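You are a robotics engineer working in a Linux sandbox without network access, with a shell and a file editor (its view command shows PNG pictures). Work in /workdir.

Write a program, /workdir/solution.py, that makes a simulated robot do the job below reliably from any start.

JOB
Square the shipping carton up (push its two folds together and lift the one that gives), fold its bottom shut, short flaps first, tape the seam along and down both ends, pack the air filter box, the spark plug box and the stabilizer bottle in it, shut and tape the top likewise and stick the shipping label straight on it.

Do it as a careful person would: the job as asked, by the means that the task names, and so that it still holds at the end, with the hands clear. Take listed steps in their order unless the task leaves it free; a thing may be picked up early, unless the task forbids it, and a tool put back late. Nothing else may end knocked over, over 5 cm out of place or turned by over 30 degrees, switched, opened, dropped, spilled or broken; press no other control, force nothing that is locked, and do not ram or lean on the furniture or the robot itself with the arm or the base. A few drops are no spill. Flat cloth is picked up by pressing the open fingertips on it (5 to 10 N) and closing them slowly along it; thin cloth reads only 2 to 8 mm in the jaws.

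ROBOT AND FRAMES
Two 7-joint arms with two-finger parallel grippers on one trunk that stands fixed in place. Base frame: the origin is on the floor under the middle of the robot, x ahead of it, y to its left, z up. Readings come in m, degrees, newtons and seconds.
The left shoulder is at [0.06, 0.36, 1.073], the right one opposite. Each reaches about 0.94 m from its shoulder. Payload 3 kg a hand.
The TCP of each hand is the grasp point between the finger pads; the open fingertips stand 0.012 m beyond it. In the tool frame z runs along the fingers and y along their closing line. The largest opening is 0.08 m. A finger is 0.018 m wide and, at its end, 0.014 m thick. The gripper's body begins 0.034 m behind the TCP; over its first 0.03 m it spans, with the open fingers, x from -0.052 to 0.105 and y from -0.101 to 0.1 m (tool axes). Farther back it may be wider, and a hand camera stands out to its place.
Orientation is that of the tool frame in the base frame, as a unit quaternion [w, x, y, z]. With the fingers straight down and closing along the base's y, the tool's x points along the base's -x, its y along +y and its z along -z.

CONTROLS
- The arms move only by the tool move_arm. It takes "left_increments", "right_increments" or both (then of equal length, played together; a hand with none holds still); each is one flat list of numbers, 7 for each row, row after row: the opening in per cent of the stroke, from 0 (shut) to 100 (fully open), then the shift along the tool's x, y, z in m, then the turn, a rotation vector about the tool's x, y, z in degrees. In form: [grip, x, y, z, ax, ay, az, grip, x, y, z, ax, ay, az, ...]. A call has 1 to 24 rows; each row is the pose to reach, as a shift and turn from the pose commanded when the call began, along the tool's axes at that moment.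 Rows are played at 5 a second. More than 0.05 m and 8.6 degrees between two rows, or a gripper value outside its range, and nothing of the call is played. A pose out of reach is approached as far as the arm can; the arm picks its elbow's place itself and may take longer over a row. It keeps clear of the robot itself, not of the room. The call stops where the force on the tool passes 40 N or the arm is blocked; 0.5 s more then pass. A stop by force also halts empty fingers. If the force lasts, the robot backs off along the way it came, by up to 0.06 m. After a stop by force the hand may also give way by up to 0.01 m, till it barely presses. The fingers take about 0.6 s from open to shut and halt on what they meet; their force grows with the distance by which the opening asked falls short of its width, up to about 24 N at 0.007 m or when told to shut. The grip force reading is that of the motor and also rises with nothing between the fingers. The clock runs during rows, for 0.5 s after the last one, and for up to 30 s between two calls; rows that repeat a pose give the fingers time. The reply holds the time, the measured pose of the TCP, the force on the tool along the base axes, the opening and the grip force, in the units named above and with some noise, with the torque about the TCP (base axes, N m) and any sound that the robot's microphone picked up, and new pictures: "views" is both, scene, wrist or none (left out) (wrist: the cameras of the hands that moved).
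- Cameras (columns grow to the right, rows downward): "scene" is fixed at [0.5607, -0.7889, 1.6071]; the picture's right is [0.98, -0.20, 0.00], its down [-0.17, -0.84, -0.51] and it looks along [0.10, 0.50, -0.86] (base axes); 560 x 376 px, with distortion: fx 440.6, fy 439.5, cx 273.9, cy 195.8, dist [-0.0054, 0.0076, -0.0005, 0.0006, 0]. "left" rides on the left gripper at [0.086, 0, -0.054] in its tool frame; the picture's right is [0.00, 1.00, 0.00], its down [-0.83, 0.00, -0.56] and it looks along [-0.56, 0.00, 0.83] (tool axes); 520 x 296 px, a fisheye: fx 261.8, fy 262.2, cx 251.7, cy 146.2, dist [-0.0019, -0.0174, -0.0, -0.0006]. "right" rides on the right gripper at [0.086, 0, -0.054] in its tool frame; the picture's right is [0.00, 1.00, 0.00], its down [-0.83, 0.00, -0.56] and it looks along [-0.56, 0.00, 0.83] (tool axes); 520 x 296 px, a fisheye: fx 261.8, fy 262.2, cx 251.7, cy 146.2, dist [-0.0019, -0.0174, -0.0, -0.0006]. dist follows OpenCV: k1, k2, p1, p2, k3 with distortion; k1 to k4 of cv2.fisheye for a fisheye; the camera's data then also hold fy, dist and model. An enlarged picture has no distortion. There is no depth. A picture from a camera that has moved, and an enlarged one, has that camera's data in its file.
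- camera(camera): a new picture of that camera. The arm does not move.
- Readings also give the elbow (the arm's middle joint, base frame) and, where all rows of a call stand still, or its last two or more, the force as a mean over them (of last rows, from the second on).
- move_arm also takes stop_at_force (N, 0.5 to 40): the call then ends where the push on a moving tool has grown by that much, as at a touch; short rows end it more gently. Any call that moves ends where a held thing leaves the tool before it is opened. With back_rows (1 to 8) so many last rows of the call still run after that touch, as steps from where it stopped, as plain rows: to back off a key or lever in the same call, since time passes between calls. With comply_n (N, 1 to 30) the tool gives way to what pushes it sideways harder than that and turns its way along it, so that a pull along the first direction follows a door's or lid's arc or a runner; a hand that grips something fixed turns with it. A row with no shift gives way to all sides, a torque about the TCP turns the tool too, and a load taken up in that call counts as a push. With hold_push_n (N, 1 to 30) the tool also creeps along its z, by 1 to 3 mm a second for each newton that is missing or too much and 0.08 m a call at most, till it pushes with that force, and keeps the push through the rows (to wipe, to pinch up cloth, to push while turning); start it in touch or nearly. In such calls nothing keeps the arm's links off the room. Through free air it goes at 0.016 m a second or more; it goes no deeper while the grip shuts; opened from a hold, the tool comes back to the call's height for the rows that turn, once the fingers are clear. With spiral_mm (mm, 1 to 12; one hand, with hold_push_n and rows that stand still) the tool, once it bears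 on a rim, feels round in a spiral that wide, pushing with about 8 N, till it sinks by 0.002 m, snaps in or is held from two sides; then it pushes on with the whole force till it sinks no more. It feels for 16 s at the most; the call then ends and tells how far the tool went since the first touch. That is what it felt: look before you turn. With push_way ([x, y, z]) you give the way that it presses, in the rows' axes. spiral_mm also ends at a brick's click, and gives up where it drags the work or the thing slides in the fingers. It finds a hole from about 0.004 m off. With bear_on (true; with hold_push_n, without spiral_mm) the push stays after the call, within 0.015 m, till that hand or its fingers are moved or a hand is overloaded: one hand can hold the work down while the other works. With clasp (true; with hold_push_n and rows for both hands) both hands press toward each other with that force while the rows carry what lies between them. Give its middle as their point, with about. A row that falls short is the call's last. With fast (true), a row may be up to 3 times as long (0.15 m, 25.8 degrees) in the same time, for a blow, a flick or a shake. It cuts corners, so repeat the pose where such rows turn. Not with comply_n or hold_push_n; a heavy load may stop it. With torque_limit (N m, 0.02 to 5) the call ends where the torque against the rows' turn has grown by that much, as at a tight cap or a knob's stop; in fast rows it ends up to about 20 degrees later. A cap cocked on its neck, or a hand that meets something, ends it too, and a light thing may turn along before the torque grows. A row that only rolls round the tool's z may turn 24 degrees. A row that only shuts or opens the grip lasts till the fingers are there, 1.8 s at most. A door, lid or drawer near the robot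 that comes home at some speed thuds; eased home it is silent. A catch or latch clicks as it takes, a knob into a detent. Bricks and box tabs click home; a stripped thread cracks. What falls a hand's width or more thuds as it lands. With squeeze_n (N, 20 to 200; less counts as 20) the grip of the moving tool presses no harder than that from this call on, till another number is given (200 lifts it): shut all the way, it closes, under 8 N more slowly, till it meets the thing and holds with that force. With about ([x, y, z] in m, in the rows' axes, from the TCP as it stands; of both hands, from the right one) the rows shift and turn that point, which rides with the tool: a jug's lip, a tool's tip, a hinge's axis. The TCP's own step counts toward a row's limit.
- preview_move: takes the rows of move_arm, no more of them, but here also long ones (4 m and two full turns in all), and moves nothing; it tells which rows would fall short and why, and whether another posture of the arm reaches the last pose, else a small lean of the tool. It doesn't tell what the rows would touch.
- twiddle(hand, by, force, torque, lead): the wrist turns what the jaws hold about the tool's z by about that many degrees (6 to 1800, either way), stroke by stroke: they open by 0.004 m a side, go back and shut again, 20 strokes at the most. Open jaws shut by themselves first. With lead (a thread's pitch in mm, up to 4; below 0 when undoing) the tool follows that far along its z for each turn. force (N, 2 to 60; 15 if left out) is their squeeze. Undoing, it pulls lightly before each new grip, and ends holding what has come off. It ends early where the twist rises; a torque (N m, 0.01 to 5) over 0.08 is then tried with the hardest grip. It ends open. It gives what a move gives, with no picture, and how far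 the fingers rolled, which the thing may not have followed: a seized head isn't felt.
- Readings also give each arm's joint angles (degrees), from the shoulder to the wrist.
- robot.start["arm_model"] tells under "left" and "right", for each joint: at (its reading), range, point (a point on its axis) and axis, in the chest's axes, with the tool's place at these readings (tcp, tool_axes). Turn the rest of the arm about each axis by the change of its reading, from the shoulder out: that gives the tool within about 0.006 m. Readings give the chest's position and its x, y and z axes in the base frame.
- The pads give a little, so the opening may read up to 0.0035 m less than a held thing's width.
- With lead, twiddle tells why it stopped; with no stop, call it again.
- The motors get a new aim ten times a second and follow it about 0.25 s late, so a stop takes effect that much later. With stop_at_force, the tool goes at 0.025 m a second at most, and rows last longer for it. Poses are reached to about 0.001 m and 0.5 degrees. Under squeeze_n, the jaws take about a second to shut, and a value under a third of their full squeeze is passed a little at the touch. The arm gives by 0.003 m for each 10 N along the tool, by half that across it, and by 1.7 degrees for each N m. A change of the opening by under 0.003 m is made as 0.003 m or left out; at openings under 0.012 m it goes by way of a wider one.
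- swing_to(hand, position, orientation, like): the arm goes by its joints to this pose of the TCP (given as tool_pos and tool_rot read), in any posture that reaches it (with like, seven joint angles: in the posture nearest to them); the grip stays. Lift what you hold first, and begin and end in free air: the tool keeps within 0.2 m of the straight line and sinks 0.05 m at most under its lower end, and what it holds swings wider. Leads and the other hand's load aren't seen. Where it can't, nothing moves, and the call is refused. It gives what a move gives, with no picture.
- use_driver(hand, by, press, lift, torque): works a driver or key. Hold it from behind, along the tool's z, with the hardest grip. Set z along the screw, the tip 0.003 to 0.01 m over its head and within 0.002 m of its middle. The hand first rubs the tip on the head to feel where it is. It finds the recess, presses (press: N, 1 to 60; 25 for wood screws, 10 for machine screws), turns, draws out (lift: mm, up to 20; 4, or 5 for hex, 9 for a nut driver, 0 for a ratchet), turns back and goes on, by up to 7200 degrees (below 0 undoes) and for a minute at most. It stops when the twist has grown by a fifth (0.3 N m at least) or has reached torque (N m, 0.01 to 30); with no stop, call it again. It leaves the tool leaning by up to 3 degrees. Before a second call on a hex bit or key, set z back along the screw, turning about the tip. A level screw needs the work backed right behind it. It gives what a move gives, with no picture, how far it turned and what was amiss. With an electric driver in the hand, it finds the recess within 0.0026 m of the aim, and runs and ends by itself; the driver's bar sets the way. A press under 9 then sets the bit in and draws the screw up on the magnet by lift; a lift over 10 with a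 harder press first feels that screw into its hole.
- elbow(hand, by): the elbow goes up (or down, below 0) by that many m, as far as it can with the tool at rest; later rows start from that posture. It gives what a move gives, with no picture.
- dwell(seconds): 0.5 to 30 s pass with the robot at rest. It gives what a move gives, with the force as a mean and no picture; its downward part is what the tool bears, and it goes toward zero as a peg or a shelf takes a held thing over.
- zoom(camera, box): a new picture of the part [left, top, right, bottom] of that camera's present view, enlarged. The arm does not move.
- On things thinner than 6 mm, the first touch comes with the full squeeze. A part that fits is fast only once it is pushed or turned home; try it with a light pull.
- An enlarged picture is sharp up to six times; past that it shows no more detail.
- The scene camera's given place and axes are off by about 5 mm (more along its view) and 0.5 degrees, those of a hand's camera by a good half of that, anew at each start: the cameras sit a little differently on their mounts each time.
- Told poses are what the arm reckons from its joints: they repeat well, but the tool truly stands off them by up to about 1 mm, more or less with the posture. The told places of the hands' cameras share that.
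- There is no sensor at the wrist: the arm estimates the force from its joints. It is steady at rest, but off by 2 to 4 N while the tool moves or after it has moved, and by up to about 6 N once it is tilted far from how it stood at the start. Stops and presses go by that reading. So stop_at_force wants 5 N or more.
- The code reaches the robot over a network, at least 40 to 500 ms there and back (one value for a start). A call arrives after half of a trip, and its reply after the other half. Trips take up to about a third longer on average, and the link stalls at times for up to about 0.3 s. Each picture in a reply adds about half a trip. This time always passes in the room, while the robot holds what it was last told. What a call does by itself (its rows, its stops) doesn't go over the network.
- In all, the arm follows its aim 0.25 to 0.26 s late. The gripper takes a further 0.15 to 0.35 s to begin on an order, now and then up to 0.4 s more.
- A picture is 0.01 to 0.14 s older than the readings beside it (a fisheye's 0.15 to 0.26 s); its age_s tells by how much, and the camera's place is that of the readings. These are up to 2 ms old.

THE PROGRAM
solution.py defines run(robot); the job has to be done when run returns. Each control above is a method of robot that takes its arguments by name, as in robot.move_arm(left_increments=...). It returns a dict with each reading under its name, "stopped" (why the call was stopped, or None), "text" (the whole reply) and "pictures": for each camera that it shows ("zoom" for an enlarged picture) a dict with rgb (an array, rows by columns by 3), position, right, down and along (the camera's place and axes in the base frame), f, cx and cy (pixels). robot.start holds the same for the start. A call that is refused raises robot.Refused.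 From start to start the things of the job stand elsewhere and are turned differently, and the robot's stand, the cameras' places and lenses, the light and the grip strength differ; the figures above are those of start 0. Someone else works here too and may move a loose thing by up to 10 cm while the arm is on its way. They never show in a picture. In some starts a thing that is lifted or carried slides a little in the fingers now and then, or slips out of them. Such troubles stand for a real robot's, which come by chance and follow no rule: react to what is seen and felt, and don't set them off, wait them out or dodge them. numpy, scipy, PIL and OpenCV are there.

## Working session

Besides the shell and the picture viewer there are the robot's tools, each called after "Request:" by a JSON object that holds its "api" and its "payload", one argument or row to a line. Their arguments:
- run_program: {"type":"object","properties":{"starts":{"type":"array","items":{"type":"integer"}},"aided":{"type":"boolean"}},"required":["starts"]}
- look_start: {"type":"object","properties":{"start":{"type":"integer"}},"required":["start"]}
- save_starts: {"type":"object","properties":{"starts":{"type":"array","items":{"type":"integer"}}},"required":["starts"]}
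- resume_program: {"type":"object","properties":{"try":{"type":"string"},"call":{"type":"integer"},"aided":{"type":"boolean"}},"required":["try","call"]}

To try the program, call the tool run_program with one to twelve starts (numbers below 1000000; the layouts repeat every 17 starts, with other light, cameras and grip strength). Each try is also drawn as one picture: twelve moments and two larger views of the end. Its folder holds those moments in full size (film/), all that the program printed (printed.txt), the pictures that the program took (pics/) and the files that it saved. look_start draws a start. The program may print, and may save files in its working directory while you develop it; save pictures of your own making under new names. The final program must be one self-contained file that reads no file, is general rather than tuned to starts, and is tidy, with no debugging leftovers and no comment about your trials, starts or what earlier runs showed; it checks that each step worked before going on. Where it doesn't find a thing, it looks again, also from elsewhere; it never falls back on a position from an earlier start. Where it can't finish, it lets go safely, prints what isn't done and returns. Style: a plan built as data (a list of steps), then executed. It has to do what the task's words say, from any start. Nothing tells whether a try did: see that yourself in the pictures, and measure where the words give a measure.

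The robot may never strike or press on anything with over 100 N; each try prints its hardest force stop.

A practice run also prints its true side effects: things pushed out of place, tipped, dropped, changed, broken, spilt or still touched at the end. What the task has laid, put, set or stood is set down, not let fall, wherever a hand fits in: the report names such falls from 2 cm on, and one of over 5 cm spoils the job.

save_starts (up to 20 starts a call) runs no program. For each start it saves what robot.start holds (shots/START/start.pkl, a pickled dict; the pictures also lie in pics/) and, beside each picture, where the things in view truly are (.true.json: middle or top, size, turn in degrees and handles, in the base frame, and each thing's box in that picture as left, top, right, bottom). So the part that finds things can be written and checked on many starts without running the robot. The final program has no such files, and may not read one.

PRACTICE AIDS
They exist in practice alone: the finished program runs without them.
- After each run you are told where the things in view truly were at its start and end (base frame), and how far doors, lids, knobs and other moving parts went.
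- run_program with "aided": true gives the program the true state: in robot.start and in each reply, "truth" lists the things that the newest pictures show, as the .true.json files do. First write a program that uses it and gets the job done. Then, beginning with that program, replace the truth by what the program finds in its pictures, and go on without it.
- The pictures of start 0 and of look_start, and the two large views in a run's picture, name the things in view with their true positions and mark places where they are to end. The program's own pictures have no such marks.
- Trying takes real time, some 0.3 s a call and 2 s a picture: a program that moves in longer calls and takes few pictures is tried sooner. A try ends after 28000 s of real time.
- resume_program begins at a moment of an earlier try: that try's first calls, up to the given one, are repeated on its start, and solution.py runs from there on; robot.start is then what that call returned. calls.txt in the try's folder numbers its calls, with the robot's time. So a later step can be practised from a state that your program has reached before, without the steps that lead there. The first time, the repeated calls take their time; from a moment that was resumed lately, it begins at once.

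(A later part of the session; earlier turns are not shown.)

View /workdir/v/a.png

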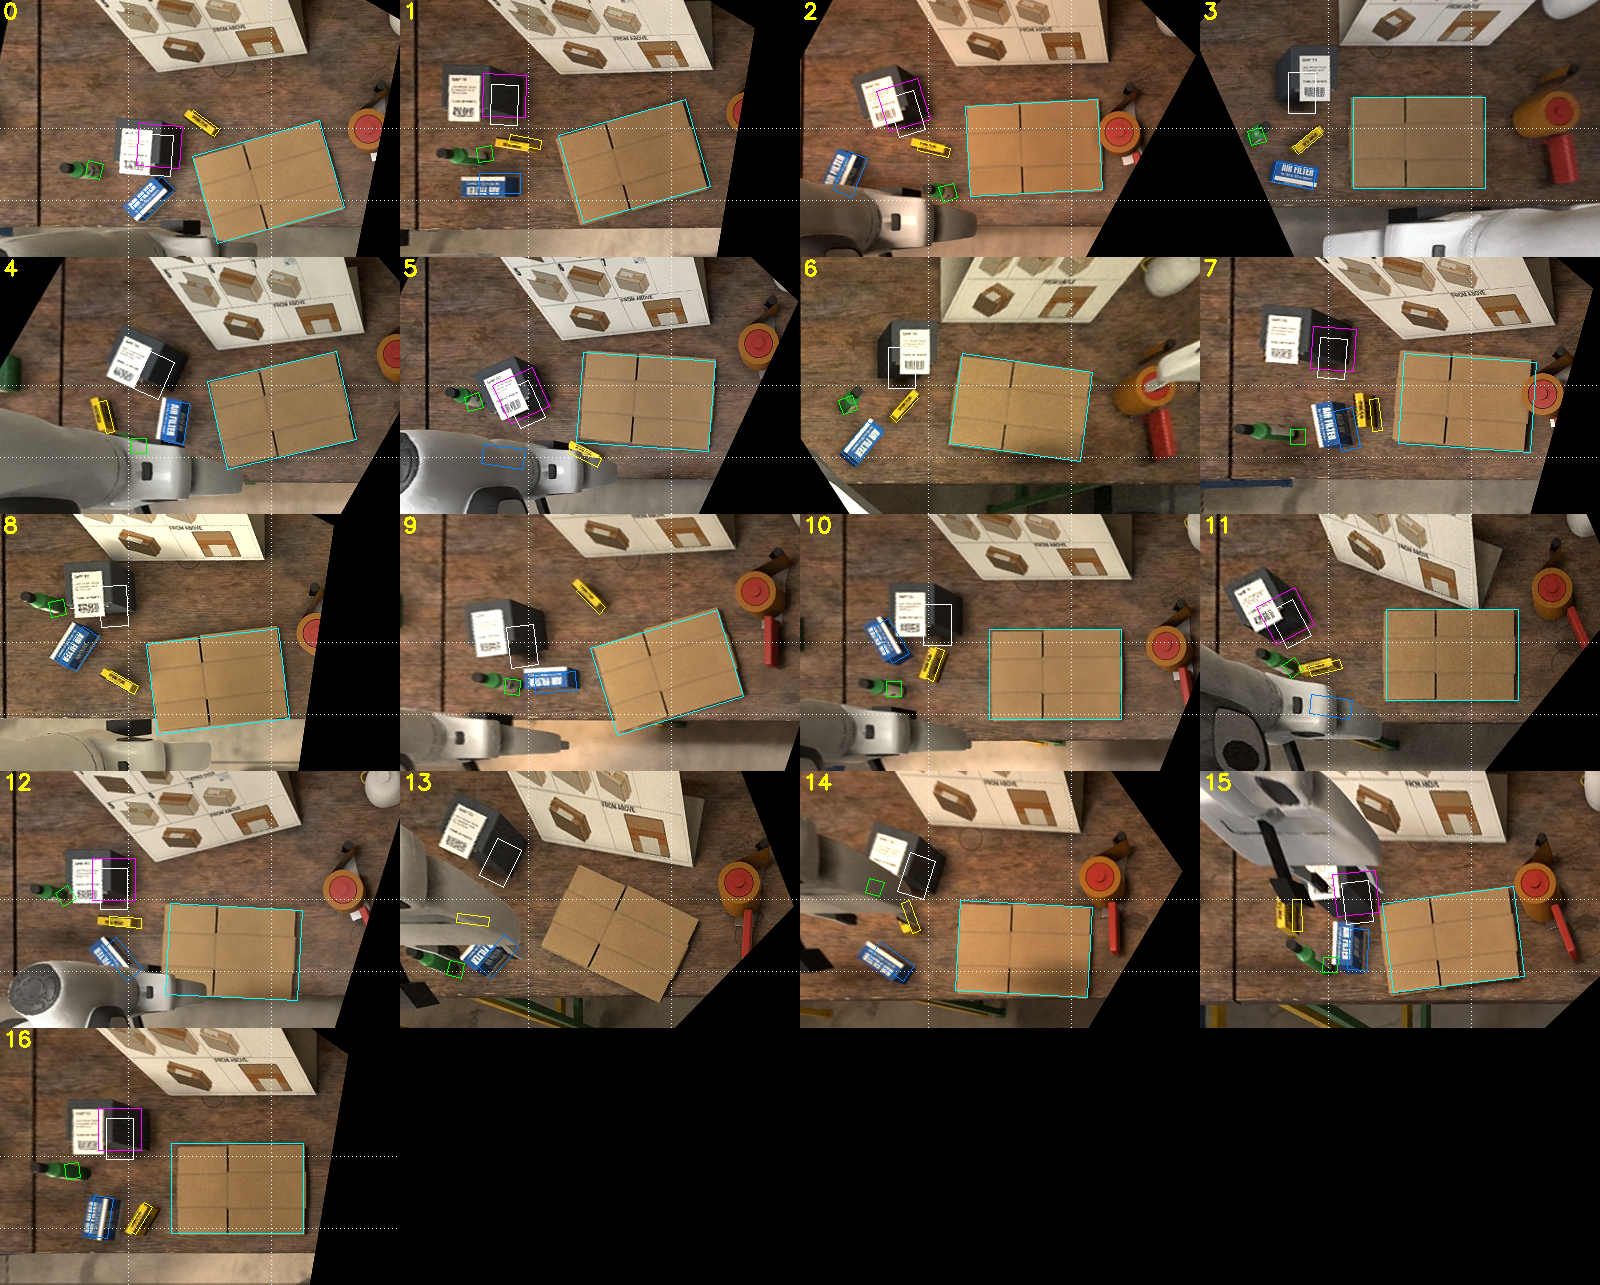

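View /workdir/start0/pics/000_scene.png

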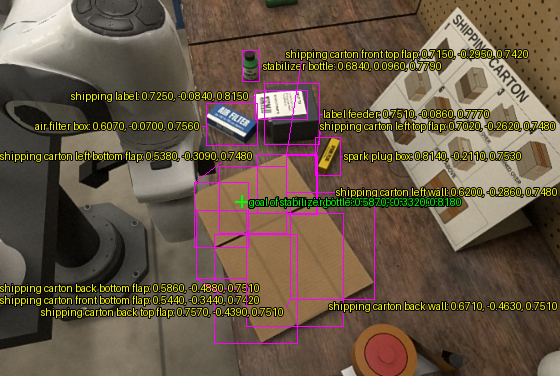

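```bash
cd /workdir && ls runs/017_start14 runs/017_start14/pics | head -40; ls runs/061_start14 runs/061_start14/pics | head -40; ls /tmp/*.py
```

```text
runs/017_start14:
calls.txt
film
film.png
pics
printed.txt
solution.py

runs/017_start14/pics:
022_scene.json
022_scene.png
023_scene.json
023_scene.png
024_scene.json
024_scene.png
025_scene.json
025_scene.png
026_scene.json
026_scene.png
027_scene.json
027_scene.png
028_scene.json
028_scene.png
029_scene.json
029_scene.png
030_scene.json
030_scene.png
031_scene.json
031_scene.png
032_scene.json
032_scene.png
033_scene.json
033_scene.png
034_scene.json
034_scene.png
037_scene.json
037_scene.png
runs/061_start14:
calls.txt
film
film.png
pics
printed.txt
solution.py

runs/061_start14/pics:
435_left.json
435_left.png
441_right.json
441_right.png
444_right.json
444_right.png
446_left.json
446_left.png
447_zoom.json
447_zoom.png
448_scene.json
448_scene.png
/tmp/e.py
/tmp/s1.py
/tmp/s2.py
/tmp/t.py
/tmp/t1.py
/tmp/t2.py
/tmp/t3.py
```

```bash
cd /workdir && tail -n 45 runs/017_start14/solution.py; head -c 5000 runs/017_start14/printed.txt; for r in 026 045 046; do echo "== $r"; tail -n 22 runs/${r}_start14/solution.py; done
```

```text
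import sys,time; sys.path.insert(0,'/workdir/dev')
from lib import *
def run(robot):
    b=Bot(robot)
    a=rot(Z,-93)@X; n=np.cross(Z,a); C=np.array([0.665,-0.193,0.74]); A=C-0.11*a; F=C+0.26*a; B=C+0.11*a
    RR=lambda l: rot(n,-l*np.sign(np.cross(n,-Z)@a))@aim(-Z,-a)
    RL=lambda l: rot(n,l*np.sign(np.cross(n,-Z)@a))@aim(-Z,a)
    E=np.array([0.009,0,0.0123])
    def at(p,R): return (p-R@E,R,60)
    R=RR(12)
    def cfg(t,s=0.05,r0=0.15):
        r=np.radians(t); w=a*np.cos(r)+Z*np.sin(r)
        return at(B+s*a+0.0035*Z+r0*w-0.006*Z,R)
    b.cmd['right']=cfg(90)[:2]; b.grip={'left':60,'right':60}
    p,RLq=b.cmd['left']
    b.move(left=[(p-0.03*a+0.02*Z,RLq),(p-0.12*a+0.15*Z,RL(40))],step=0.03,views='scene'); b.rep('left away')
    for t in(100,110,120,130,140,150):
        b.move(right=cfg(t),step=0.008,hold=2,views='scene'); b.rep(t)
    for t in(130,110,90,70):
        p,_,_=cfg(t); b.move(right=(p+0.02*Z+0.03*a,R),step=0.015,hold=2,views='scene'); b.rep(t)
    b.move(right=(p+0.1*Z+0.08*a,R),step=0.015,hold=2,views='scene'); b.rep('free')
    b.dwell(10); b.cam('scene'); b.rep('later')
left away t=30.7 | l [0.6749 0.0031 0.9314] e1/0 F[ 1.6  1.5 -0.2] g48.0 | r [ 0.6574 -0.3647  0.9042] e7/0 F[ 1.  -1.1 11. ] g47.9
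    bbf=0 btf=0 bw=89 fbf=0 lbf=0 ltf=0 lw=91 rbf=-0 rtf=-0 rw=91 [0.662, -0.245, 0.742] -93.0 0 bw [0.662, -0.243, 0.895]
100 t=32.5 | l [0.6752 0.0018 0.9317] e2/0 F[ 1.2  1.3 -0.4] g48.0 | r [ 0.6589 -0.338   0.9024] e7/0 F[ 0.9  1.  12.4] g47.9
    bbf=0 btf=0 bw=79 fbf=0 lbf=0 ltf=0 lw=101 rbf=-0 rtf=-0 rw=101 [0.662, -0.245, 0.742] -93.0 0 bw [0.663, -0.216, 0.893]
110 t=34.3 | l [0.6753 0.0019 0.9317] e2/0 F[ 1.2  1.3 -0.3] g48.0 | r [ 0.6605 -0.3113  0.8951] e7/0 F[ 2.9  3.2 10.4] g47.9
    bbf=0 btf=0 bw=68 fbf=0 lbf=0 ltf=0 lw=112 rbf=-0 rtf=-0 rw=112 [0.662, -0.245, 0.742] -93.0 0 bw [0.664, -0.19, 0.885]
120 t=36.1 | l [0.6753 0.0019 0.9317] e2/0 F[ 1.2  1.3 -0.3] g48.0 | r [ 0.6617 -0.2869  0.8834] e7/0 F[ 1.7  4.4 10.2] g48.0
    bbf=0 btf=0 bw=58 fbf=0 lbf=0 ltf=0 lw=122 rbf=-0 rtf=-0 rw=122 [0.662, -0.245, 0.742] -93.0 0 bw [0.666, -0.166, 0.873]
130 t=37.9 | l [0.6754 0.0017 0.9316] e2/0 F[ 0.9  1.4 -0.2] g48.0 | r [ 0.6616 -0.2678  0.8633] e1/0 F[ 0.5 -0.2  1.7] g48.0
    bbf=0 btf=0 bw=45 fbf=0 lbf=0 ltf=0 lw=135 rbf=-0 rtf=-0 rw=135 [0.661, -0.252, 0.742] -93.0 0 bw [0.666, -0.147, 0.852]
140 t=39.7 | l [0.6748 0.0018 0.9321] e2/0 F[ 0.8  1.5 -0.2] g48.0 | r [ 0.667  -0.2545  0.8624] e20/0 F[-0.3 -8.3 33. ] g48.0
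    bbf=0 btf=0 bw=45 fbf=0 lbf=0 ltf=0 lw=135 rbf=-0 rtf=-0 rw=135 [0.664, -0.239, 0.742] -93.0 0 bw [0.669, -0.133, 0.851]
150 t=40.6 | l [0.6755 0.0027 0.9319] e1/0 F[1.4 1.6 0.9] g48.0 | r [ 0.6682 -0.2538  0.8629] e0/0 F[-0.4  0.   4.4] g48.0 STOP stopped in row 2 (right hand): the force on the tool passed its limit at 52 N (the readings are from after the stop); the commanded pose is now the measured one
    bbf=0 btf=0 bw=45 fbf=0 lbf=0 ltf=0 lw=135 rbf=-0 rtf=-0 rw=135 [0.664, -0.238, 0.742] -92.0 0 bw [0.669, -0.132, 0.851]
130 t=42.4 | l [0.6753 0.0019 0.9317] e2/0 F[0.8 1.6 1.5] g48.0 | r [ 0.6586 -0.2983  0.8822] e1/0 F[1.1 2.  2.1] g47.9
    bbf=0 btf=0 bw=57 fbf=0 lbf=0 ltf=0 lw=123 rbf=-0 rtf=-0 rw=123 [0.656, -0.257, 0.742] -92.0 0 bw [0.659, -0.176, 0.871]
110 t=44.2 | l [0.6753 0.0017 0.9317] e2/0 F[0.5 1.8 2.1] g48.0 | r [ 0.6559 -0.3439  0.9082] e2/0 F[0.4 1.4 1. ] g48.0
    bbf=0 btf=0 bw=81 fbf=0 lbf=0 ltf=0 lw=99 rbf=-0 rtf=-0 rw=99 [0.655, -0.257, 0.742] -92.0 0 bw [0.656, -0.233, 0.894]
90 t=46.0 | l [0.6753 0.0018 0.9316] e2/0 F[0.6 1.8 2.1] g48.0 | r [ 0.653  -0.3943  0.9165] e2/0 F[0.3 0.3 0.6] g48.0
    bbf=0 btf=0 bw=93 fbf=0 lbf=0 ltf=0 lw=87 rbf=-0 rtf=-0 rw=87 [0.655, -0.257, 0.742] -92.0 0 bw [0.655, -0.264, 0.895]
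70 t=47.8 | l [0.6753 0.0018 0.9317] e2/0 F[0.6 1.8 2.1] g48.0 | r [ 0.6505 -0.446   0.9078] e2/0 F[ 0.5  1.1 -0.6] g48.0
    bbf=0 btf=0 bw=93 fbf=0 lbf=0 ltf=0 lw=87 rbf=-0 rtf=-0 rw=87 [0.655, -0.257, 0.742] -92.0 0 bw [0.655, -0.264, 0.895]
free t=50.3 | l [0.6753 0.0018 0.9317] e2/0 F[0.6 1.8 2. ] g48.0 | r [ 0.6475 -0.4956  0.988 ] e2/0 F[-0.4  1.4  0.4] g48.0
    bbf=0 btf=0 bw=93 fbf=0 lbf=0 ltf=0 lw=87 rbf=-0 rw=87 [0.655, -0.257, 0.742] -92.0 0 bw [0.655, -0.264, 0.895]
later t=60.9 | l [0.6753 0.0019 0.9317] e2/0 F[0.6 1.8 1.9] g48.0 | r [ 0.6475 -0.4955  0.9879] e2/0 F[-0.4  1.3  0.4] g48.0
    bbf=0 btf=0 bw=93 fbf=0 lbf=0 ltf=0 lw=87 rbf=-0 rw=87 [0.655, -0.257, 0.742] -92.0 0 bw [0.655, -0.264, 0.895]
== 026
import sys,time; sys.path.insert(0,'/workdir/dev')
from ops import *
def run(robot):
    b=Bot(robot); b.grip={'left':60,'right':60}
    a=rot(Z,-92)@X; n=np.cross(Z,a); c=np.array([0.655,-0.260,0.815]); M0=np.column_stack([a,Z,-n])
    b.move(left=([0.62,-0.02,1.03],aim([0,-1,-1],Z)),right=([0.64,-0.48,1.05],aim([0,1,-1],Z)))
    do_tip(b,c,M0,c,np.array([0,0.02,0]),-48,p=13)
== 045
import sys,time; sys.path.insert(0,'/workdir/dev')
from ops import *
def run(robot):
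    b=Bot(robot); b.grip={'left':100,'right':100}
    c=np.array([0.702,-0.25,0.8665]); M0=np.column_stack([X,-Y,-Z]); M1=rot(Y,90)@M0
    c1=np.array([0.67,-0.25,0.853]); pa=cpath(c,M0,c1,M1,n=14)
    (PL,RL),(PR,RR)=clasp(c,Y,-0.055*X+0.012*Z,rot(Y,-40)@Z,sq=0.005)
    L=held(pa,PL,RL,50); R=held(pa,PR,RR,50)
    b.move(left=[sh(L[0],0.04*Y+0.14*Z),sh(L[0],0.02*Y)],right=[sh(R[0],-0.04*Y+0.14*Z),sh(R[0],-0.02*Y)],hold=1); b.show('pre'); print(b.q('left'),b.q('right'))
    b.move(left=L[0],right=R[0],step=0.006,hold=2,views='both'); b.rep('clasp')
    b.move(left=L[1],right=R[1],step=0.006,hold=2,views='both'); b.rep('lift')
    b.move(left=L[2:9],right=R[2:9],step=0.01,turn=4,hold=0,views='both'); b.rep('half')
    b.move(left=L[9:],right=R[9:],step=0.006,turn=4,hold=2,views='both'); b.rep('down'); print(b.q('left'),b.q('right'))
    b.move(left=[sh(L[-1],0.02*Y),sh(L[-1],0.08*Y+0.05*Z)],right=[sh(R[-1],-0.02*Y),sh(R[-1],-0.15*Y+0.1*Z)],step=0.02,hold=1,views='both'); b.rep('free')
    b.move(right=(np.array([0.5,-0.55,1.1]),DOWN,100))
    p=35; z=X*cs(p)[0]-Z*cs(p)[1]; Rp=aim(z,Z); P=c1+[-0.1265+0.013,0.0767,0.06]
    M2=rot(Z,90)@rot(Y,90)@M1; pb=cpath(c1,M1,np.array([0.66,-0.25,0.79]),M2,n=14); W=held(pb,P,Rp,0)
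    b.move(left=[(P+[-0.08,0.12,0.08],rot(Z,-45)@Rp,60),(P-0.05*z,Rp,60)],hold=2,views='wrist'); b.brief('left'); print(b.q('left'))
    b.move(left=(P,Rp,60),step=0.02,hold=1); b.move(left=(P,Rp,0),hold=4,views='both'); b.rep('pinch')
    for k in(1,5,9,13):
        b.move(left=W[k:k+4],step=0.02,turn=5,hold=1,views='both'); b.rep(k)
    b.move(left=[(W[-1][0],W[-1][1],50)]*3+[(W[-1][0]-0.06*W[-1][1][:,2],W[-1][1],50)],hold=2,views='both'); b.rep('free'); print(b.q('left'))
== 046
import sys,time; sys.path.insert(0,'/workdir/dev')
from ops import *
def run(robot):
    b=Bot(robot); b.grip={'left':50,'right':100}
    M0=np.column_stack([X,-Y,-Z]); M1=rot(Y,90)@M0; c1=np.array([0.671,-0.25,0.853])
    p=35; z=X*cs(p)[0]-Z*cs(p)[1]; Rp=aim(z,Z); P=c1+[-0.1265+0.013,0.0767,0.06]
    M2=rot(Z,90)@rot(Y,90)@M1; pb=cpath(c1,M1,np.array([0.66,-0.25,0.79]),M2,n=14); W=held(pb,P,Rp,0)
    b.move(left=(b.cmd['left'][0]+[-0.05,0.1,0.1],None,60))
    b.swing('left',P+[-0.07,0.08,0.10],Rp,like=[50,38,0,100,-80,40,-60]); b.show('swing'); print(b.q('left'))
    b.move(left=(P-0.05*z,Rp,60),hold=2,views='wrist'); b.brief('left'); print(b.q('left'))
    b.move(left=(P,Rp,60),step=0.02,hold=1); b.move(left=(P,Rp,0),hold=4,views='both'); b.rep('pinch')
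    for k in(1,5,9,13):
        b.move(left=W[k:k+4],step=0.02,turn=5,hold=1,views='both'); b.rep(k)
    b.move(left=[(W[-1][0],W[-1][1],50)]*3+[(W[-1][0]-0.06*W[-1][1][:,2],W[-1][1],50)],hold=2,views='both'); b.rep('free'); print(b.q('left'))
```

```bash
cd /workdir && for r in 055 056 059 060 061 064; do echo "== $r"; awk '/^def run/{f=1} f' runs/${r}_start14/solution.py | cut -c1-260; done
```

```text
== 055
def run(robot):
    g=Rig(robot); K=Carton([0.67,-0.26,0.7922],level(0),(-43,-43,-47,-47),(90,)*4)
    fixed=[Box(np.array([0.889,0.025,0.7775]),level(-108),np.array([.06,.06,.04]))]
    B=K.bulk()+fixed
    g.travel('left',Pose(np.array([0.5,0.42,1.05]),DOWN,100),B)
    def pick(h,P):
        g.travel(h,shifted(P,0.06*Z),B,[P,shifted(P,0.15*Z)]); g.move(**{h:P}); g.set_grip(0,h); show(g,'gripped'); g.move(**{h:shifted(gripping(P,0),0.06*Z)})
        g.load[h]=slab((-.06,.06,-.03,.03,.06),(-.06,.06,-.03,.03,0),.03)
    def pack(P,gr):
        g.travel('right',shifted(P,0.18*Z),B,[P]); g.move(right=shifted(P,0.02*Z)); show(g,'over','right')
        g.move(right=P,step=0.005,stop_at_force=6); show(g,'down'); g.set_grip(gr,'right'); g.load['right']=np.zeros((0,3))
        g.move(right=shifted(g.told['right'],0.18*Z)); show(g,'packed','right'); goods()
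    pick('right',box_grasp([0.626,0.103,0.772],235,16,95))
    pack(drop(K,-Y,0.008,-0.025,0.793,18,-20),82)
    pick('right',box_grasp([0.751,0.049,0.766],20,16,70))
    pack(drop(K,-Y,0.008,0.038,0.793,18,25),50)
    g.travel('right',Pose(np.array([0.55,-0.4,1.05]),DOWN,100),B)
    P=Pose(np.array([0.834,0.151,0.810]),aim(-blend(Z,-X,20),-X),80); pick('left',P)
    P=Pose(np.array([0.62,0.08,0.8095]),P.R,0); g.travel('left',shifted(P,0.03*Z),B); g.move(left=P,step=0.008); g.set_grip(80,'left'); g.load['left']=np.zeros((0,3))
    g.move(left=shifted(g.told['left'],0.06*Z)); g.travel('left',Pose(np.array([0.5,0.42,1.05]),DOWN,100),B)
    pick('right',Pose(np.array([0.62,0.08,0.810]),aim(-blend(Z,-heading(20),16),heading(20)),70))
    pack(drop(K,-Y,0.004,0.01,0.816,16,0),60)
    K=true_carton(K.flaps,K.far_flaps); B=K.bulk()+fixed
    def W(h,ths,gr):
        k,cam=(3,-X) if h=='left' else (2,X)
        return [edge_pinch(K,k,t,cam,gr,0.06) for t in ths]
    for h in('right','left'): g.travel(h,backed(W(h,[-47],50)[0],0.05),B,W(h,[-47,10],0))
    g.move(**{h:W(h,[-47],50) for h in HANDS}); g.set_grip(0,*HANDS); show(g,'pinched','scene')
    g.move(**{h:W(h,np.linspace(-47,0,8),0) for h in HANDS},turn=5,hold=5); show(g,'raised','scene')
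    g.move(**{h:W(h,[-8,-15],0) for h in HANDS},turn=5); g.set_grip(50,*HANDS); show(g,'open','scene')
    g.move(**{h:backed(g.told[h],0.06) for h in HANDS}); show(g,'free','right')
== 056
def run(robot):
    g=Rig(robot); K=Carton([0.67,-0.26,0.7922],level(0),(-43,-43,-47,-47),(90,)*4)
    def W(ths,gr): return dict(left=[edge_pinch(K,3,t,gr,-0.06,20) for t in ths],right=[edge_pinch(K,2,t,gr,0.06,0) for t in ths])
    w=W([-47,5],50); both(g,K,{h:[backed(w[h][0],0.045)]+w[h] for h in HANDS})
    g.move(**W([-47],50)); g.set_grip(0,*HANDS); show(g,'pinched','scene')
    g.move(**W(np.linspace(-47,-10,6),0),turn=5); show(g,'-10','scene')
    g.move(**W([4],0),turn=5,hold=5); show(g,'raised','scene')
    g.move(**W([-12],0),turn=5); g.set_grip(50,*HANDS); show(g,'open','scene')
    g.move(**{h:backed(g.told[h],0.05) for h in HANDS}); show(g,'free','right')
    K=see(g,(-43,-43,TRUTH['back top flap']['now'],TRUTH['front top flap']['now']))
    turn(g,K,2,np.array([0.66,-0.25,0]),-90)
    K=see(g,K.flaps); print(K.c,K.yaw)
    def S(ths): return {h:[shifted(pushing(K,k,t,np.interp(t,[0,60,135],[.062,.05,.04]),np.interp(t,[-45,0,135],[62,45,25]),-K.n),-0.015*K.n) for t in ths] for k,h in enumerate(HANDS)}
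    w=S([-50,0,60,128]); both(g,K,{h:[shifted(w[h][0],0.03*K.outward(k))]+w[h] for k,h in enumerate(HANDS)})
    g.move(**S([-50,-35,-20]),step=0.01); show(g,'-20','right')
    g.move(**S([-10,0,15]),step=0.01); show(g,'15','right')
    g.move(**S(np.linspace(30,128,9)),step=0.01); show(g,'128','right'); g.dwell(12)
    w=S([115,100,80,60,30]); g.move(**{h:w[h]+[shifted(w[h][-1],0.04*Z+0.03*K.outward(k))] for k,h in enumerate(HANDS)}); show(g,'free','right')
    K=see(g,(78,78,TRUTH['back top flap']['now'],TRUTH['front top flap']['now'])); print(K.c,K.yaw,K.flaps)
    t0=K.flaps[2:].mean()
    def E(*L): return dict(left=[shifted(end_pinch(K,3,-K.a,t,r,30,gr),-o*K.a) for t,r,gr,o in L],right=[shifted(end_pinch(K,2,K.a,t,r,30,gr),o*K.a) for t,r,gr,o in L])
    both(g,K,E((t0,0.04,45,0.045),(t0,0.0025,45,0),(42,0.0025,45,0)))
    g.move(**E((t0,0.03,45,0),(t0,0.0025,45,0)),step=0.01); g.set_grip(0,*HANDS); show(g,'low','right')
    g.move(**E(*[(t,0.0025,0,0) for t in np.linspace(t0,43,6)]),turn=4); show(g,'43','right'); g.dwell(12)
    g.move(**E((32,0.0025,0,0),(23,0.0025,0,0)),turn=4); g.set_grip(40,*HANDS)
    g.move(**E((23,0.03,40,0),(23,0.04,40,0.05))); show(g,'free','right')
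    K=see(g,(82,82,21,21)); turn(g,K,3,np.array([0.68,-0.25,0]),0); K=see(g,K.flaps)
    def L(ths): return {h:[pushing(K,k,t,np.interp(t,[0,76],[.06,.05]),np.interp(t,[0,76],[50,40]),K.outward(k)) for t in ths] for k,h in((3,'left'),(2,'right'))}
    both(g,K,L([0,40,76]))
    for t in(20,27,34,45,60,76): g.move(**L([t]),step=0.006); show(g,t)
    g.dwell(5); w=L([60,40,25]); g.move(**{h:w[h]+[shifted(w[h][-1],0.04*Z+0.04*K.outward(k))] for k,h in((3,'left'),(2,'right'))}); show(g,'free','right'); goods()
== 059
def run(robot):
    g=Rig(robot)
    K=Carton([0.66,-0.2485,0.7922],level(-90),(-43,-43,-14,-17),(90,)*4)
    def S(ths): return {h:[shifted(pushing(K,k,t,np.interp(t,[0,60,135],[.062,.05,.04]),np.interp(t,[-45,0,135],[62,45,25]),-K.n),-0.015*K.n) for t in ths] for k,h in enumerate(HANDS)}
    g.move(**S([135]),step=0.01)
    for t in(140,144,148):
        g.move(**S([t]),step=0.005); show(g,t,'right')
    g.dwell(15)
    w=S([135,115,100,80,60,30]); g.move(**{h:w[h]+[shifted(w[h][-1],0.04*Z+0.03*K.outward(k))] for k,h in enumerate(HANDS)}); show(g,'free','right'); goods()
    K=see(g,(80,80,-14,-17)); turn(g,K,2,np.array([0.68,-0.25,0]),0); K=see(g,K.flaps)
    def L(ths): return {h:[pushing(K,k,t,np.interp(t,[0,76],[.06,.05]),np.interp(t,[-30,0,76],[55,50,40]),K.outward(k)) for t in ths] for k,h in((3,'left'),(2,'right'))}
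    both(g,K,L([-28,0,40,84]))
    g.move(**L([-15,0,12]),step=0.01)
    for t in(20,27,34,41,50,65,84):
        g.move(**L([t]),step=0.006); show(g,t,'right')
        if abs(g.force('left')[1])>24: return
    g.dwell(8); w=L([60,40,25]); g.move(**{h:w[h]+[shifted(w[h][-1],0.04*Z+0.04*K.outward(k))] for k,h in((3,'left'),(2,'right'))}); show(g,'free','right'); goods()
== 060
def run(robot):
    g=Rig(robot)
    K=Carton([0.6775,-0.2525,0.7922],level(0),(88,88,45,45),(90,)*4)
    go,G=np.array([0.801,-0.516,0.769]),level(-15)
    P=gun_hand(go,G,70)
    tape=[rolling(K,-0.14,0.03,-10),rolling(K,-0.14,-0.045,-10),rolling(K,-0.114,0.005,-10),rolling(K,0.1,0.005,-15),rolling(K,0.13,0.005,-45),rolling(K,0.125,-0.05,-60),rolling(K,0.125,-0.05,-38)]
    g.travel('right',backed(P,0.08),K.bulk()+fixed+gun_boxes(go,G),[P]); show(g,'over','right')
    g.move(right=P); g.set_grip(0,'right'); show(g,'grip'); g.load['right']=gun_load()
    g.move(right=shifted(g.told['right'],0.06*Z),step=0.012); show(g,'lift','right')
    W=[straddling(K,th,h,p) for th,h,p in[(30,.04,0),(40,.04,0),(50,.036,0),(60,.03,0),(75,.022,0),(90,.018,0),(90,.018,0.008)]]
    g.travel('left',shifted(W[0],0.02*Z),K.bulk()+fixed,W+[holding_down(K,-0.02,0)]); show(g,'left')
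    g.move(left=W,step=0.006); show(g,'straddle','left')
    K=K.folded(LONG,90)
    g.travel('right',tape[0],K.bulk()+fixed,tape); show(g,'gun','right')
    g.move(right=rolling(K,-0.14,-0.04,-10),hold=2); f0=g.force('right'); show(g,'ready','right')
    for s in(-0.126,-0.123,-0.120,-0.117,-0.114,-0.111):
        g.move(right=rolling(K,s,-0.045,-10),step=0.003,hold=2); brief(g,s,f0)
        if (g.force('right')-f0)[0]>5: break
    for s_,h in((s,-0.037),(s,-0.022),(s,-0.01),(-0.114,0.0),(-0.108,0.005),(-0.100,0.007),(-0.08,0.006),(-0.04,0.006),(0.0,0.006)):
        g.move(right=rolling(K,s_,h,-10),step=0.004,hold=2); brief(g,(s_,h),f0)
    show(g,'mid','left')
    H=holding_down(K,-0.02,-0.02)
    g.move(left=[shifted(W[-1],0.03*Z),gripping(shifted(W[-1],0.04*Z+0.07*Y),100),shifted(H,0.04*Z+0.06*Y),H]); show(g,'H','left')
    g.move(left=holding_down(K,-0.02,0.014),step=0.005,hold=2); show(g,'held')
    for w,tag in((pressing(K,0.06,0,-10,Z,8),60),(pressing(K,0.1,0,-15,Z,7),100),(pressing(K,0.107,0,-15,Z,6),107),(rolling(K,0.118,0.010,-25),'a'),(rolling(K,0.129,0.006,-45),'b'),(rolling(K,0.131,-0.014,-60),'c'),
                 *[(pressing(K,0.1133,h,be,-X,N),(h,be,N)) for h,be,N in((-.014,-60,0),(-.014,-60,4),(-.03,-60,5),(-.05,-60,5),(-.05,-52,3),(-.05,-46,3),(-.05,-42,3),(-.05,-38,3),(-.05,-34,3))]):
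        g.move(right=w,step=0.006,turn=3,hold=2); brief(g,tag,f0)
    g.move(right=[rolling(K,0.15,-0.04,-45),rolling(K,0.15,0.04,-45)]); show(g,'off','left')
    g.move(left=[H,shifted(H,0.1*Z+0.1*Y)])
    g.travel('right',shifted(gripping(P,0),0.04*Z),K.bulk()+fixed); g.move(right=shifted(gripping(P,0),0.001*Z),step=0.008); g.set_grip(70,'right'); g.load['right']=np.zeros((0,3)); g.move(right=backed(P,0.08))
    g.travel('right',Pose(np.array([0.55,-0.25,1.05]),DOWN,100),K.bulk()+fixed); show(g,'end','right'); print(FRESH.get('red tape gun'))
    g.travel('left',Pose(np.array([0.72,0.07,0.98]),DOWN,100),K.bulk()+fixed); show(g,'end','left'); g.call('camera',camera='scene')
== 061
def run(robot):
    g=Rig(robot)
    K=Carton([0.6775,-0.2525,0.7922],level(0),(88,88,90,90),(90,)*4)
    go,G=np.array([0.801,-0.516,0.769]),level(-15)
    P=gun_hand(go,G,70); g.load['right']=gun_load()
    g.told['right']=rolling(K,0.131,-0.014,-60); g.told['left']=holding_down(K,-0.02,0.014); H=holding_down(K,-0.02,-0.02)
    g.move(right=rolling(K,0.133,-0.028,-60),step=0.006,hold=3); f0=g.force('right'); brief(g,'air',0)
    for s in np.arange(0.1295,0.118,-0.0015):
        g.move(right=rolling(K,s,-0.028,-60),hold=3); brief(g,round(s,4),f0)
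        if (g.force('right')-f0)[0]<-4.5: break
    for h,be in((-.036,-60),(-.044,-60),(-.052,-60),(-.052,-52),(-.052,-46),(-.052,-42),(-.052,-38),(-.052,-34)):
        g.move(right=rolling(K,s,h,be),step=0.004,turn=3,hold=2); brief(g,(h,be),f0)
        if 'snap' in g.heard: break
    g.move(right=[rolling(K,0.15,-0.04,-45),rolling(K,0.15,0.04,-45)]); show(g,'off','left')
    g.move(left=[H,shifted(H,0.1*Z+0.1*Y)])
    g.travel('right',shifted(gripping(P,0),0.04*Z),K.bulk()+fixed); g.move(right=shifted(gripping(P,0),0.001*Z),step=0.008); g.set_grip(70,'right'); g.load['right']=np.zeros((0,3)); g.move(right=backed(P,0.08)); show(g,'gun','right'); print(FRESH.get('red tape
    g.travel('right',Pose(np.array([0.48,-0.25,0.98]),rot(Y,-15)@DOWN,100),K.bulk()+fixed); show(g,'end','right')
    g.travel('right',Pose(np.array([0.72,0.08,0.93]),level(-18)@DOWN,100),K.bulk()+fixed) if 0 else None
    g.travel('left',Pose(np.array([0.70,0.09,0.86]),level(-18)@rot(Y,-35)@DOWN,100),K.bulk()+fixed); show(g,'end','left'); g.call('zoom',camera='left',box=[170,60,350,240]); g.call('camera',camera='scene')
== 064
def run(robot):
    g=Rig(robot); g.told['left']=gripping(g.told['left'],0)
    K=Carton([0.677,-0.2525,0.7922],level(0),(90,)*4,(90,)*4)
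    E=K.c+OUTER[2]*Z+0.033*K.n+0.045*K.a
    def lay(back,h,p,grip=0,up=0): 
        R=aim(blend(K.a,-Z,p),-K.n); return Pose(E-back*K.a+h*Z,R,grip)
    g.travel('right',lookpose(np.array([0.69,-0.42,0.91]),E-0.04*K.a),K.bulk()+fixed)
    g.load['left']=np.array([[x,0,0.11] for x in(-.04,.04)])
    g.travel('left',lay(0.077,0.10,32),K.bulk()+fixed,[lay(0.097,0.021,46)]); lab(g,'over'); show(g)
    for b,h,p in((0.077,0.07,32),(0.088,0.052,34),(0.096,0.036,40),(0.097,0.026,46),(0.097,0.022,46)):
        g.move(left=lay(b,h,p),step=0.005,turn=3,hold=2); lab(g,h)
    g.dwell(1)
    P=g.told['left']; up=P.R[:,1]*np.sign(P.R[2,1])
    g.move(left=gripping(shifted(P,0.003*up),10),hold=5); lab(g,'open')
    for k in(0.01,0.02,0.035,0.06):
        g.move(left=gripping(shifted(P,0.003*up-k*blend(K.a,-Z,20)),10),step=0.005,hold=2); lab(g,k)
    g.move(left=shifted(g.told['left'],0.06*Z-0.03*X)); lab(g,'away'); g.call('camera',camera='left')
```

```bash
cd /workdir && for r in 012 013 014 015; do echo "== $r"; cat runs/${r}_start14/solution.py | cut -c1-260 | tail -n 32; done; cat runs/017_start14/calls.txt | head -30 | cut -c1-200; awk '/^def box_grasp/{f=1} /^def run/{f=0} f' runs/055_start14/solution.py
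```

```text
== 012
== 013
== 014
== 015
1 0.1 s camera
2 3.0 s move_arm
3 5.6 s move_arm
4 7.2 s move_arm
5 8.6 s move_arm
6 9.9 s move_arm
7 11.3 s move_arm
8 12.7 s move_arm
9 14.1 s move_arm
10 15.3 s move_arm
11 16.4 s move_arm
12 17.9 s move_arm
13 19.6 s move_arm
14 21.4 s move_arm
15 24.8 s move_arm
16 28.5 s move_arm
17 30.7 s move_arm
18 32.5 s move_arm
19 34.3 s move_arm
20 36.1 s move_arm
21 37.9 s move_arm
22 39.7 s move_arm
23 40.6 s move_arm
24 42.4 s move_arm
25 44.2 s move_arm
26 46.0 s move_arm
27 47.8 s move_arm
28 50.3 s move_arm
29 60.9 s dwell
30 60.9 s camera
def box_grasp(top,yaw,pitch,grip): u=heading(yaw); return Pose(np.array(top)+0.002*Z,aim(-blend(Z,-u,pitch),u),grip)
def drop(K,w,x,s,z,ph,rho):
    l=np.cross(Z,w); return Pose(at_height(K.c,z)+x*w+s*l,rot(w,rho)@aim(-blend(Z,-w,ph),w),0)cat: runs/012_start14/solution.py: No such file or directory
cat: runs/013_start14/solution.py: No such file or directory
cat: runs/014_start14/solution.py: No such file or directory
cat: runs/015_start14/solution.py: No such file or directory
```

```bash
cd /workdir && ls runs | head -24; grep -l "def cfg" runs/*/solution.py; f=$(grep -l "def cfg" runs/*/solution.py | tail -2 | head -1); cat $f | cut -c1-240; cat $(dirname $f)/printed.txt | cut -c1-220 | head -60; cat runs/017_start14/pics/022_scene.json; cat shots/14/pics/000_right.json
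```

```text
002_start0
003_start16
004_start16
005_start16
006_start16
007_start16
008_start14
009_start14
010_start14
011_start14
012_start16
013_start16
014_start16
015_start16
016_start16
017_start14
018_start14
019_start14
020_start14
021_start14
022_start14
023_start14
024_start14
025_start14
runs/011_start14/solution.py
runs/017_start14/solution.py
import sys,time; sys.path.insert(0,'/workdir/dev')
from lib import *
def run(robot):
    b=Bot(robot)
    a=rot(Z,-93)@X; n=np.cross(Z,a); C=np.array([0.665,-0.193,0.74]); A=C-0.11*a; F=C+0.26*a; B=C+0.11*a
    RR=lambda l: rot(n,-l*np.sign(np.cross(n,-Z)@a))@aim(-Z,-a)
    RL=lambda l: rot(n,l*np.sign(np.cross(n,-Z)@a))@aim(-Z,a)
    E=np.array([0.009,0,0.0123])
    def at(p,R): return (p-R@E,R,60)
    L=RL(8); R=RR(12); hl,hr=0.0030,0.0088
    b.cmd={'left':at(A+0.015*a+hl*Z,L)[:2],'right':at(F-0.015*a+(hr+0.03)*Z,R)[:2]}
    def cfg(t,l,h,s,back=0):
        r=np.radians(t); w=a*np.cos(r)+Z*np.sin(r); o=-a*np.sin(r)+Z*np.cos(r); k=(h-0.0035)/np.sin(r)
        pl=A+s*a+0.0035*Z+k*w+0.0033*o+0.003*a
        pr=B+s*a+0.0035*Z+0.15*w-0.002*a+(0.002*a-0.006*Z if t>50 else 0)+back*a
        return at(pl,RL(l)),at(pr,R)
    seq=[(20,10,0.004,0),(26,15,0.0055,0),(32,22,0.0075,0.005),(40,30,0.010,0.01),(48,38,0.013,0.02),(56,45,0.016,0.03),(64,52,0.024,0.04),(72,58,0.032,0.05),(80,64,0.04,0.05),(90,70,0.045,0.05)]
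    W=[cfg(*s) for s in seq]
    b.move(left=[w[0] for w in W[:5]],right=[w[1] for w in W[:5]],step=0.008,hold=2,views='scene'); b.rep(48)
    b.move(left=[w[0] for w in W[5:]],right=[w[1] for w in W[5:]],step=0.008,hold=2,views='scene'); b.rep(90)
    b.move(right=cfg(*seq[-1],back=0.12)[1],step=0.008,hold=5,views='scene'); b.rep('free')
48 t=24.8 | l [ 0.6717 -0.094   0.7591] e4/0 F[0.1 6.6 0.4] g48.0 | r [ 0.6533 -0.4359  0.868 ] e5/0 F[ 1.  -4.2  3.8] g48.0
    bbf=0 btf=0 bw=127 fbf=0 lbf=0 ltf=0 lw=53 rbf=-0 bw [0.657, -0.315, 0.866]
90 t=28.5 | l [ 0.6698 -0.1166  0.7819] e2/0 F[1.2 4.1 1.9] g48.0 | r [ 0.6575 -0.3653  0.9042] e7/0 F[ 0.8 -2.  11.3] g47.9
    bbf=0 btf=0 bw=90 fbf=0 lbf=0 ltf=0 lw=90 rbf=-0 rtf=-0 rw=90 [0.662, -0.245, 0.742] -93.0 0 bw [0.662, -0.244, 0.895]
free t=33.1 | l [ 0.6695 -0.1177  0.781 ] e1/0 F[0.5 1.3 1.4] g48.0 | r [ 0.6502 -0.4835  0.8976] e1/0 F[1.8 0.9 0.3] g48.0
    bbf=0 btf=0 bw=144 fbf=0 lbf=0 ltf=0 lw=36 rbf=-0 bw [0.656, -0.35, 0.834]
{"position": [0.3566, -0.7322, 1.4401], "right": [0.8575, -0.5145, 0.0], "down": [-0.3701, -0.6168, -0.6947], "along": [0.3574, 0.5957, -0.7193], "f": 456.0, "cx": 273.9, "cy": 195.8, "fy": 454.9, "dist": [-0.0054, 0.0076, -0.0005, 0.0006, 0], "model": "radial", "age_s": 0.042}{"position": [0.4857, -0.2594, 1.1263], "right": [0.002, 1.0, -0.0001], "down": [0.8264, -0.0016, 0.5629], "along": [0.5629, -0.0012, -0.8265], "f": 261.8, "cx": 251.7, "cy": 146.2, "fy": 262.2, "dist": [-0.0019, -0.0174, -0.0, -0.0006], "model": "fisheye", "age_s": 0.177}
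```

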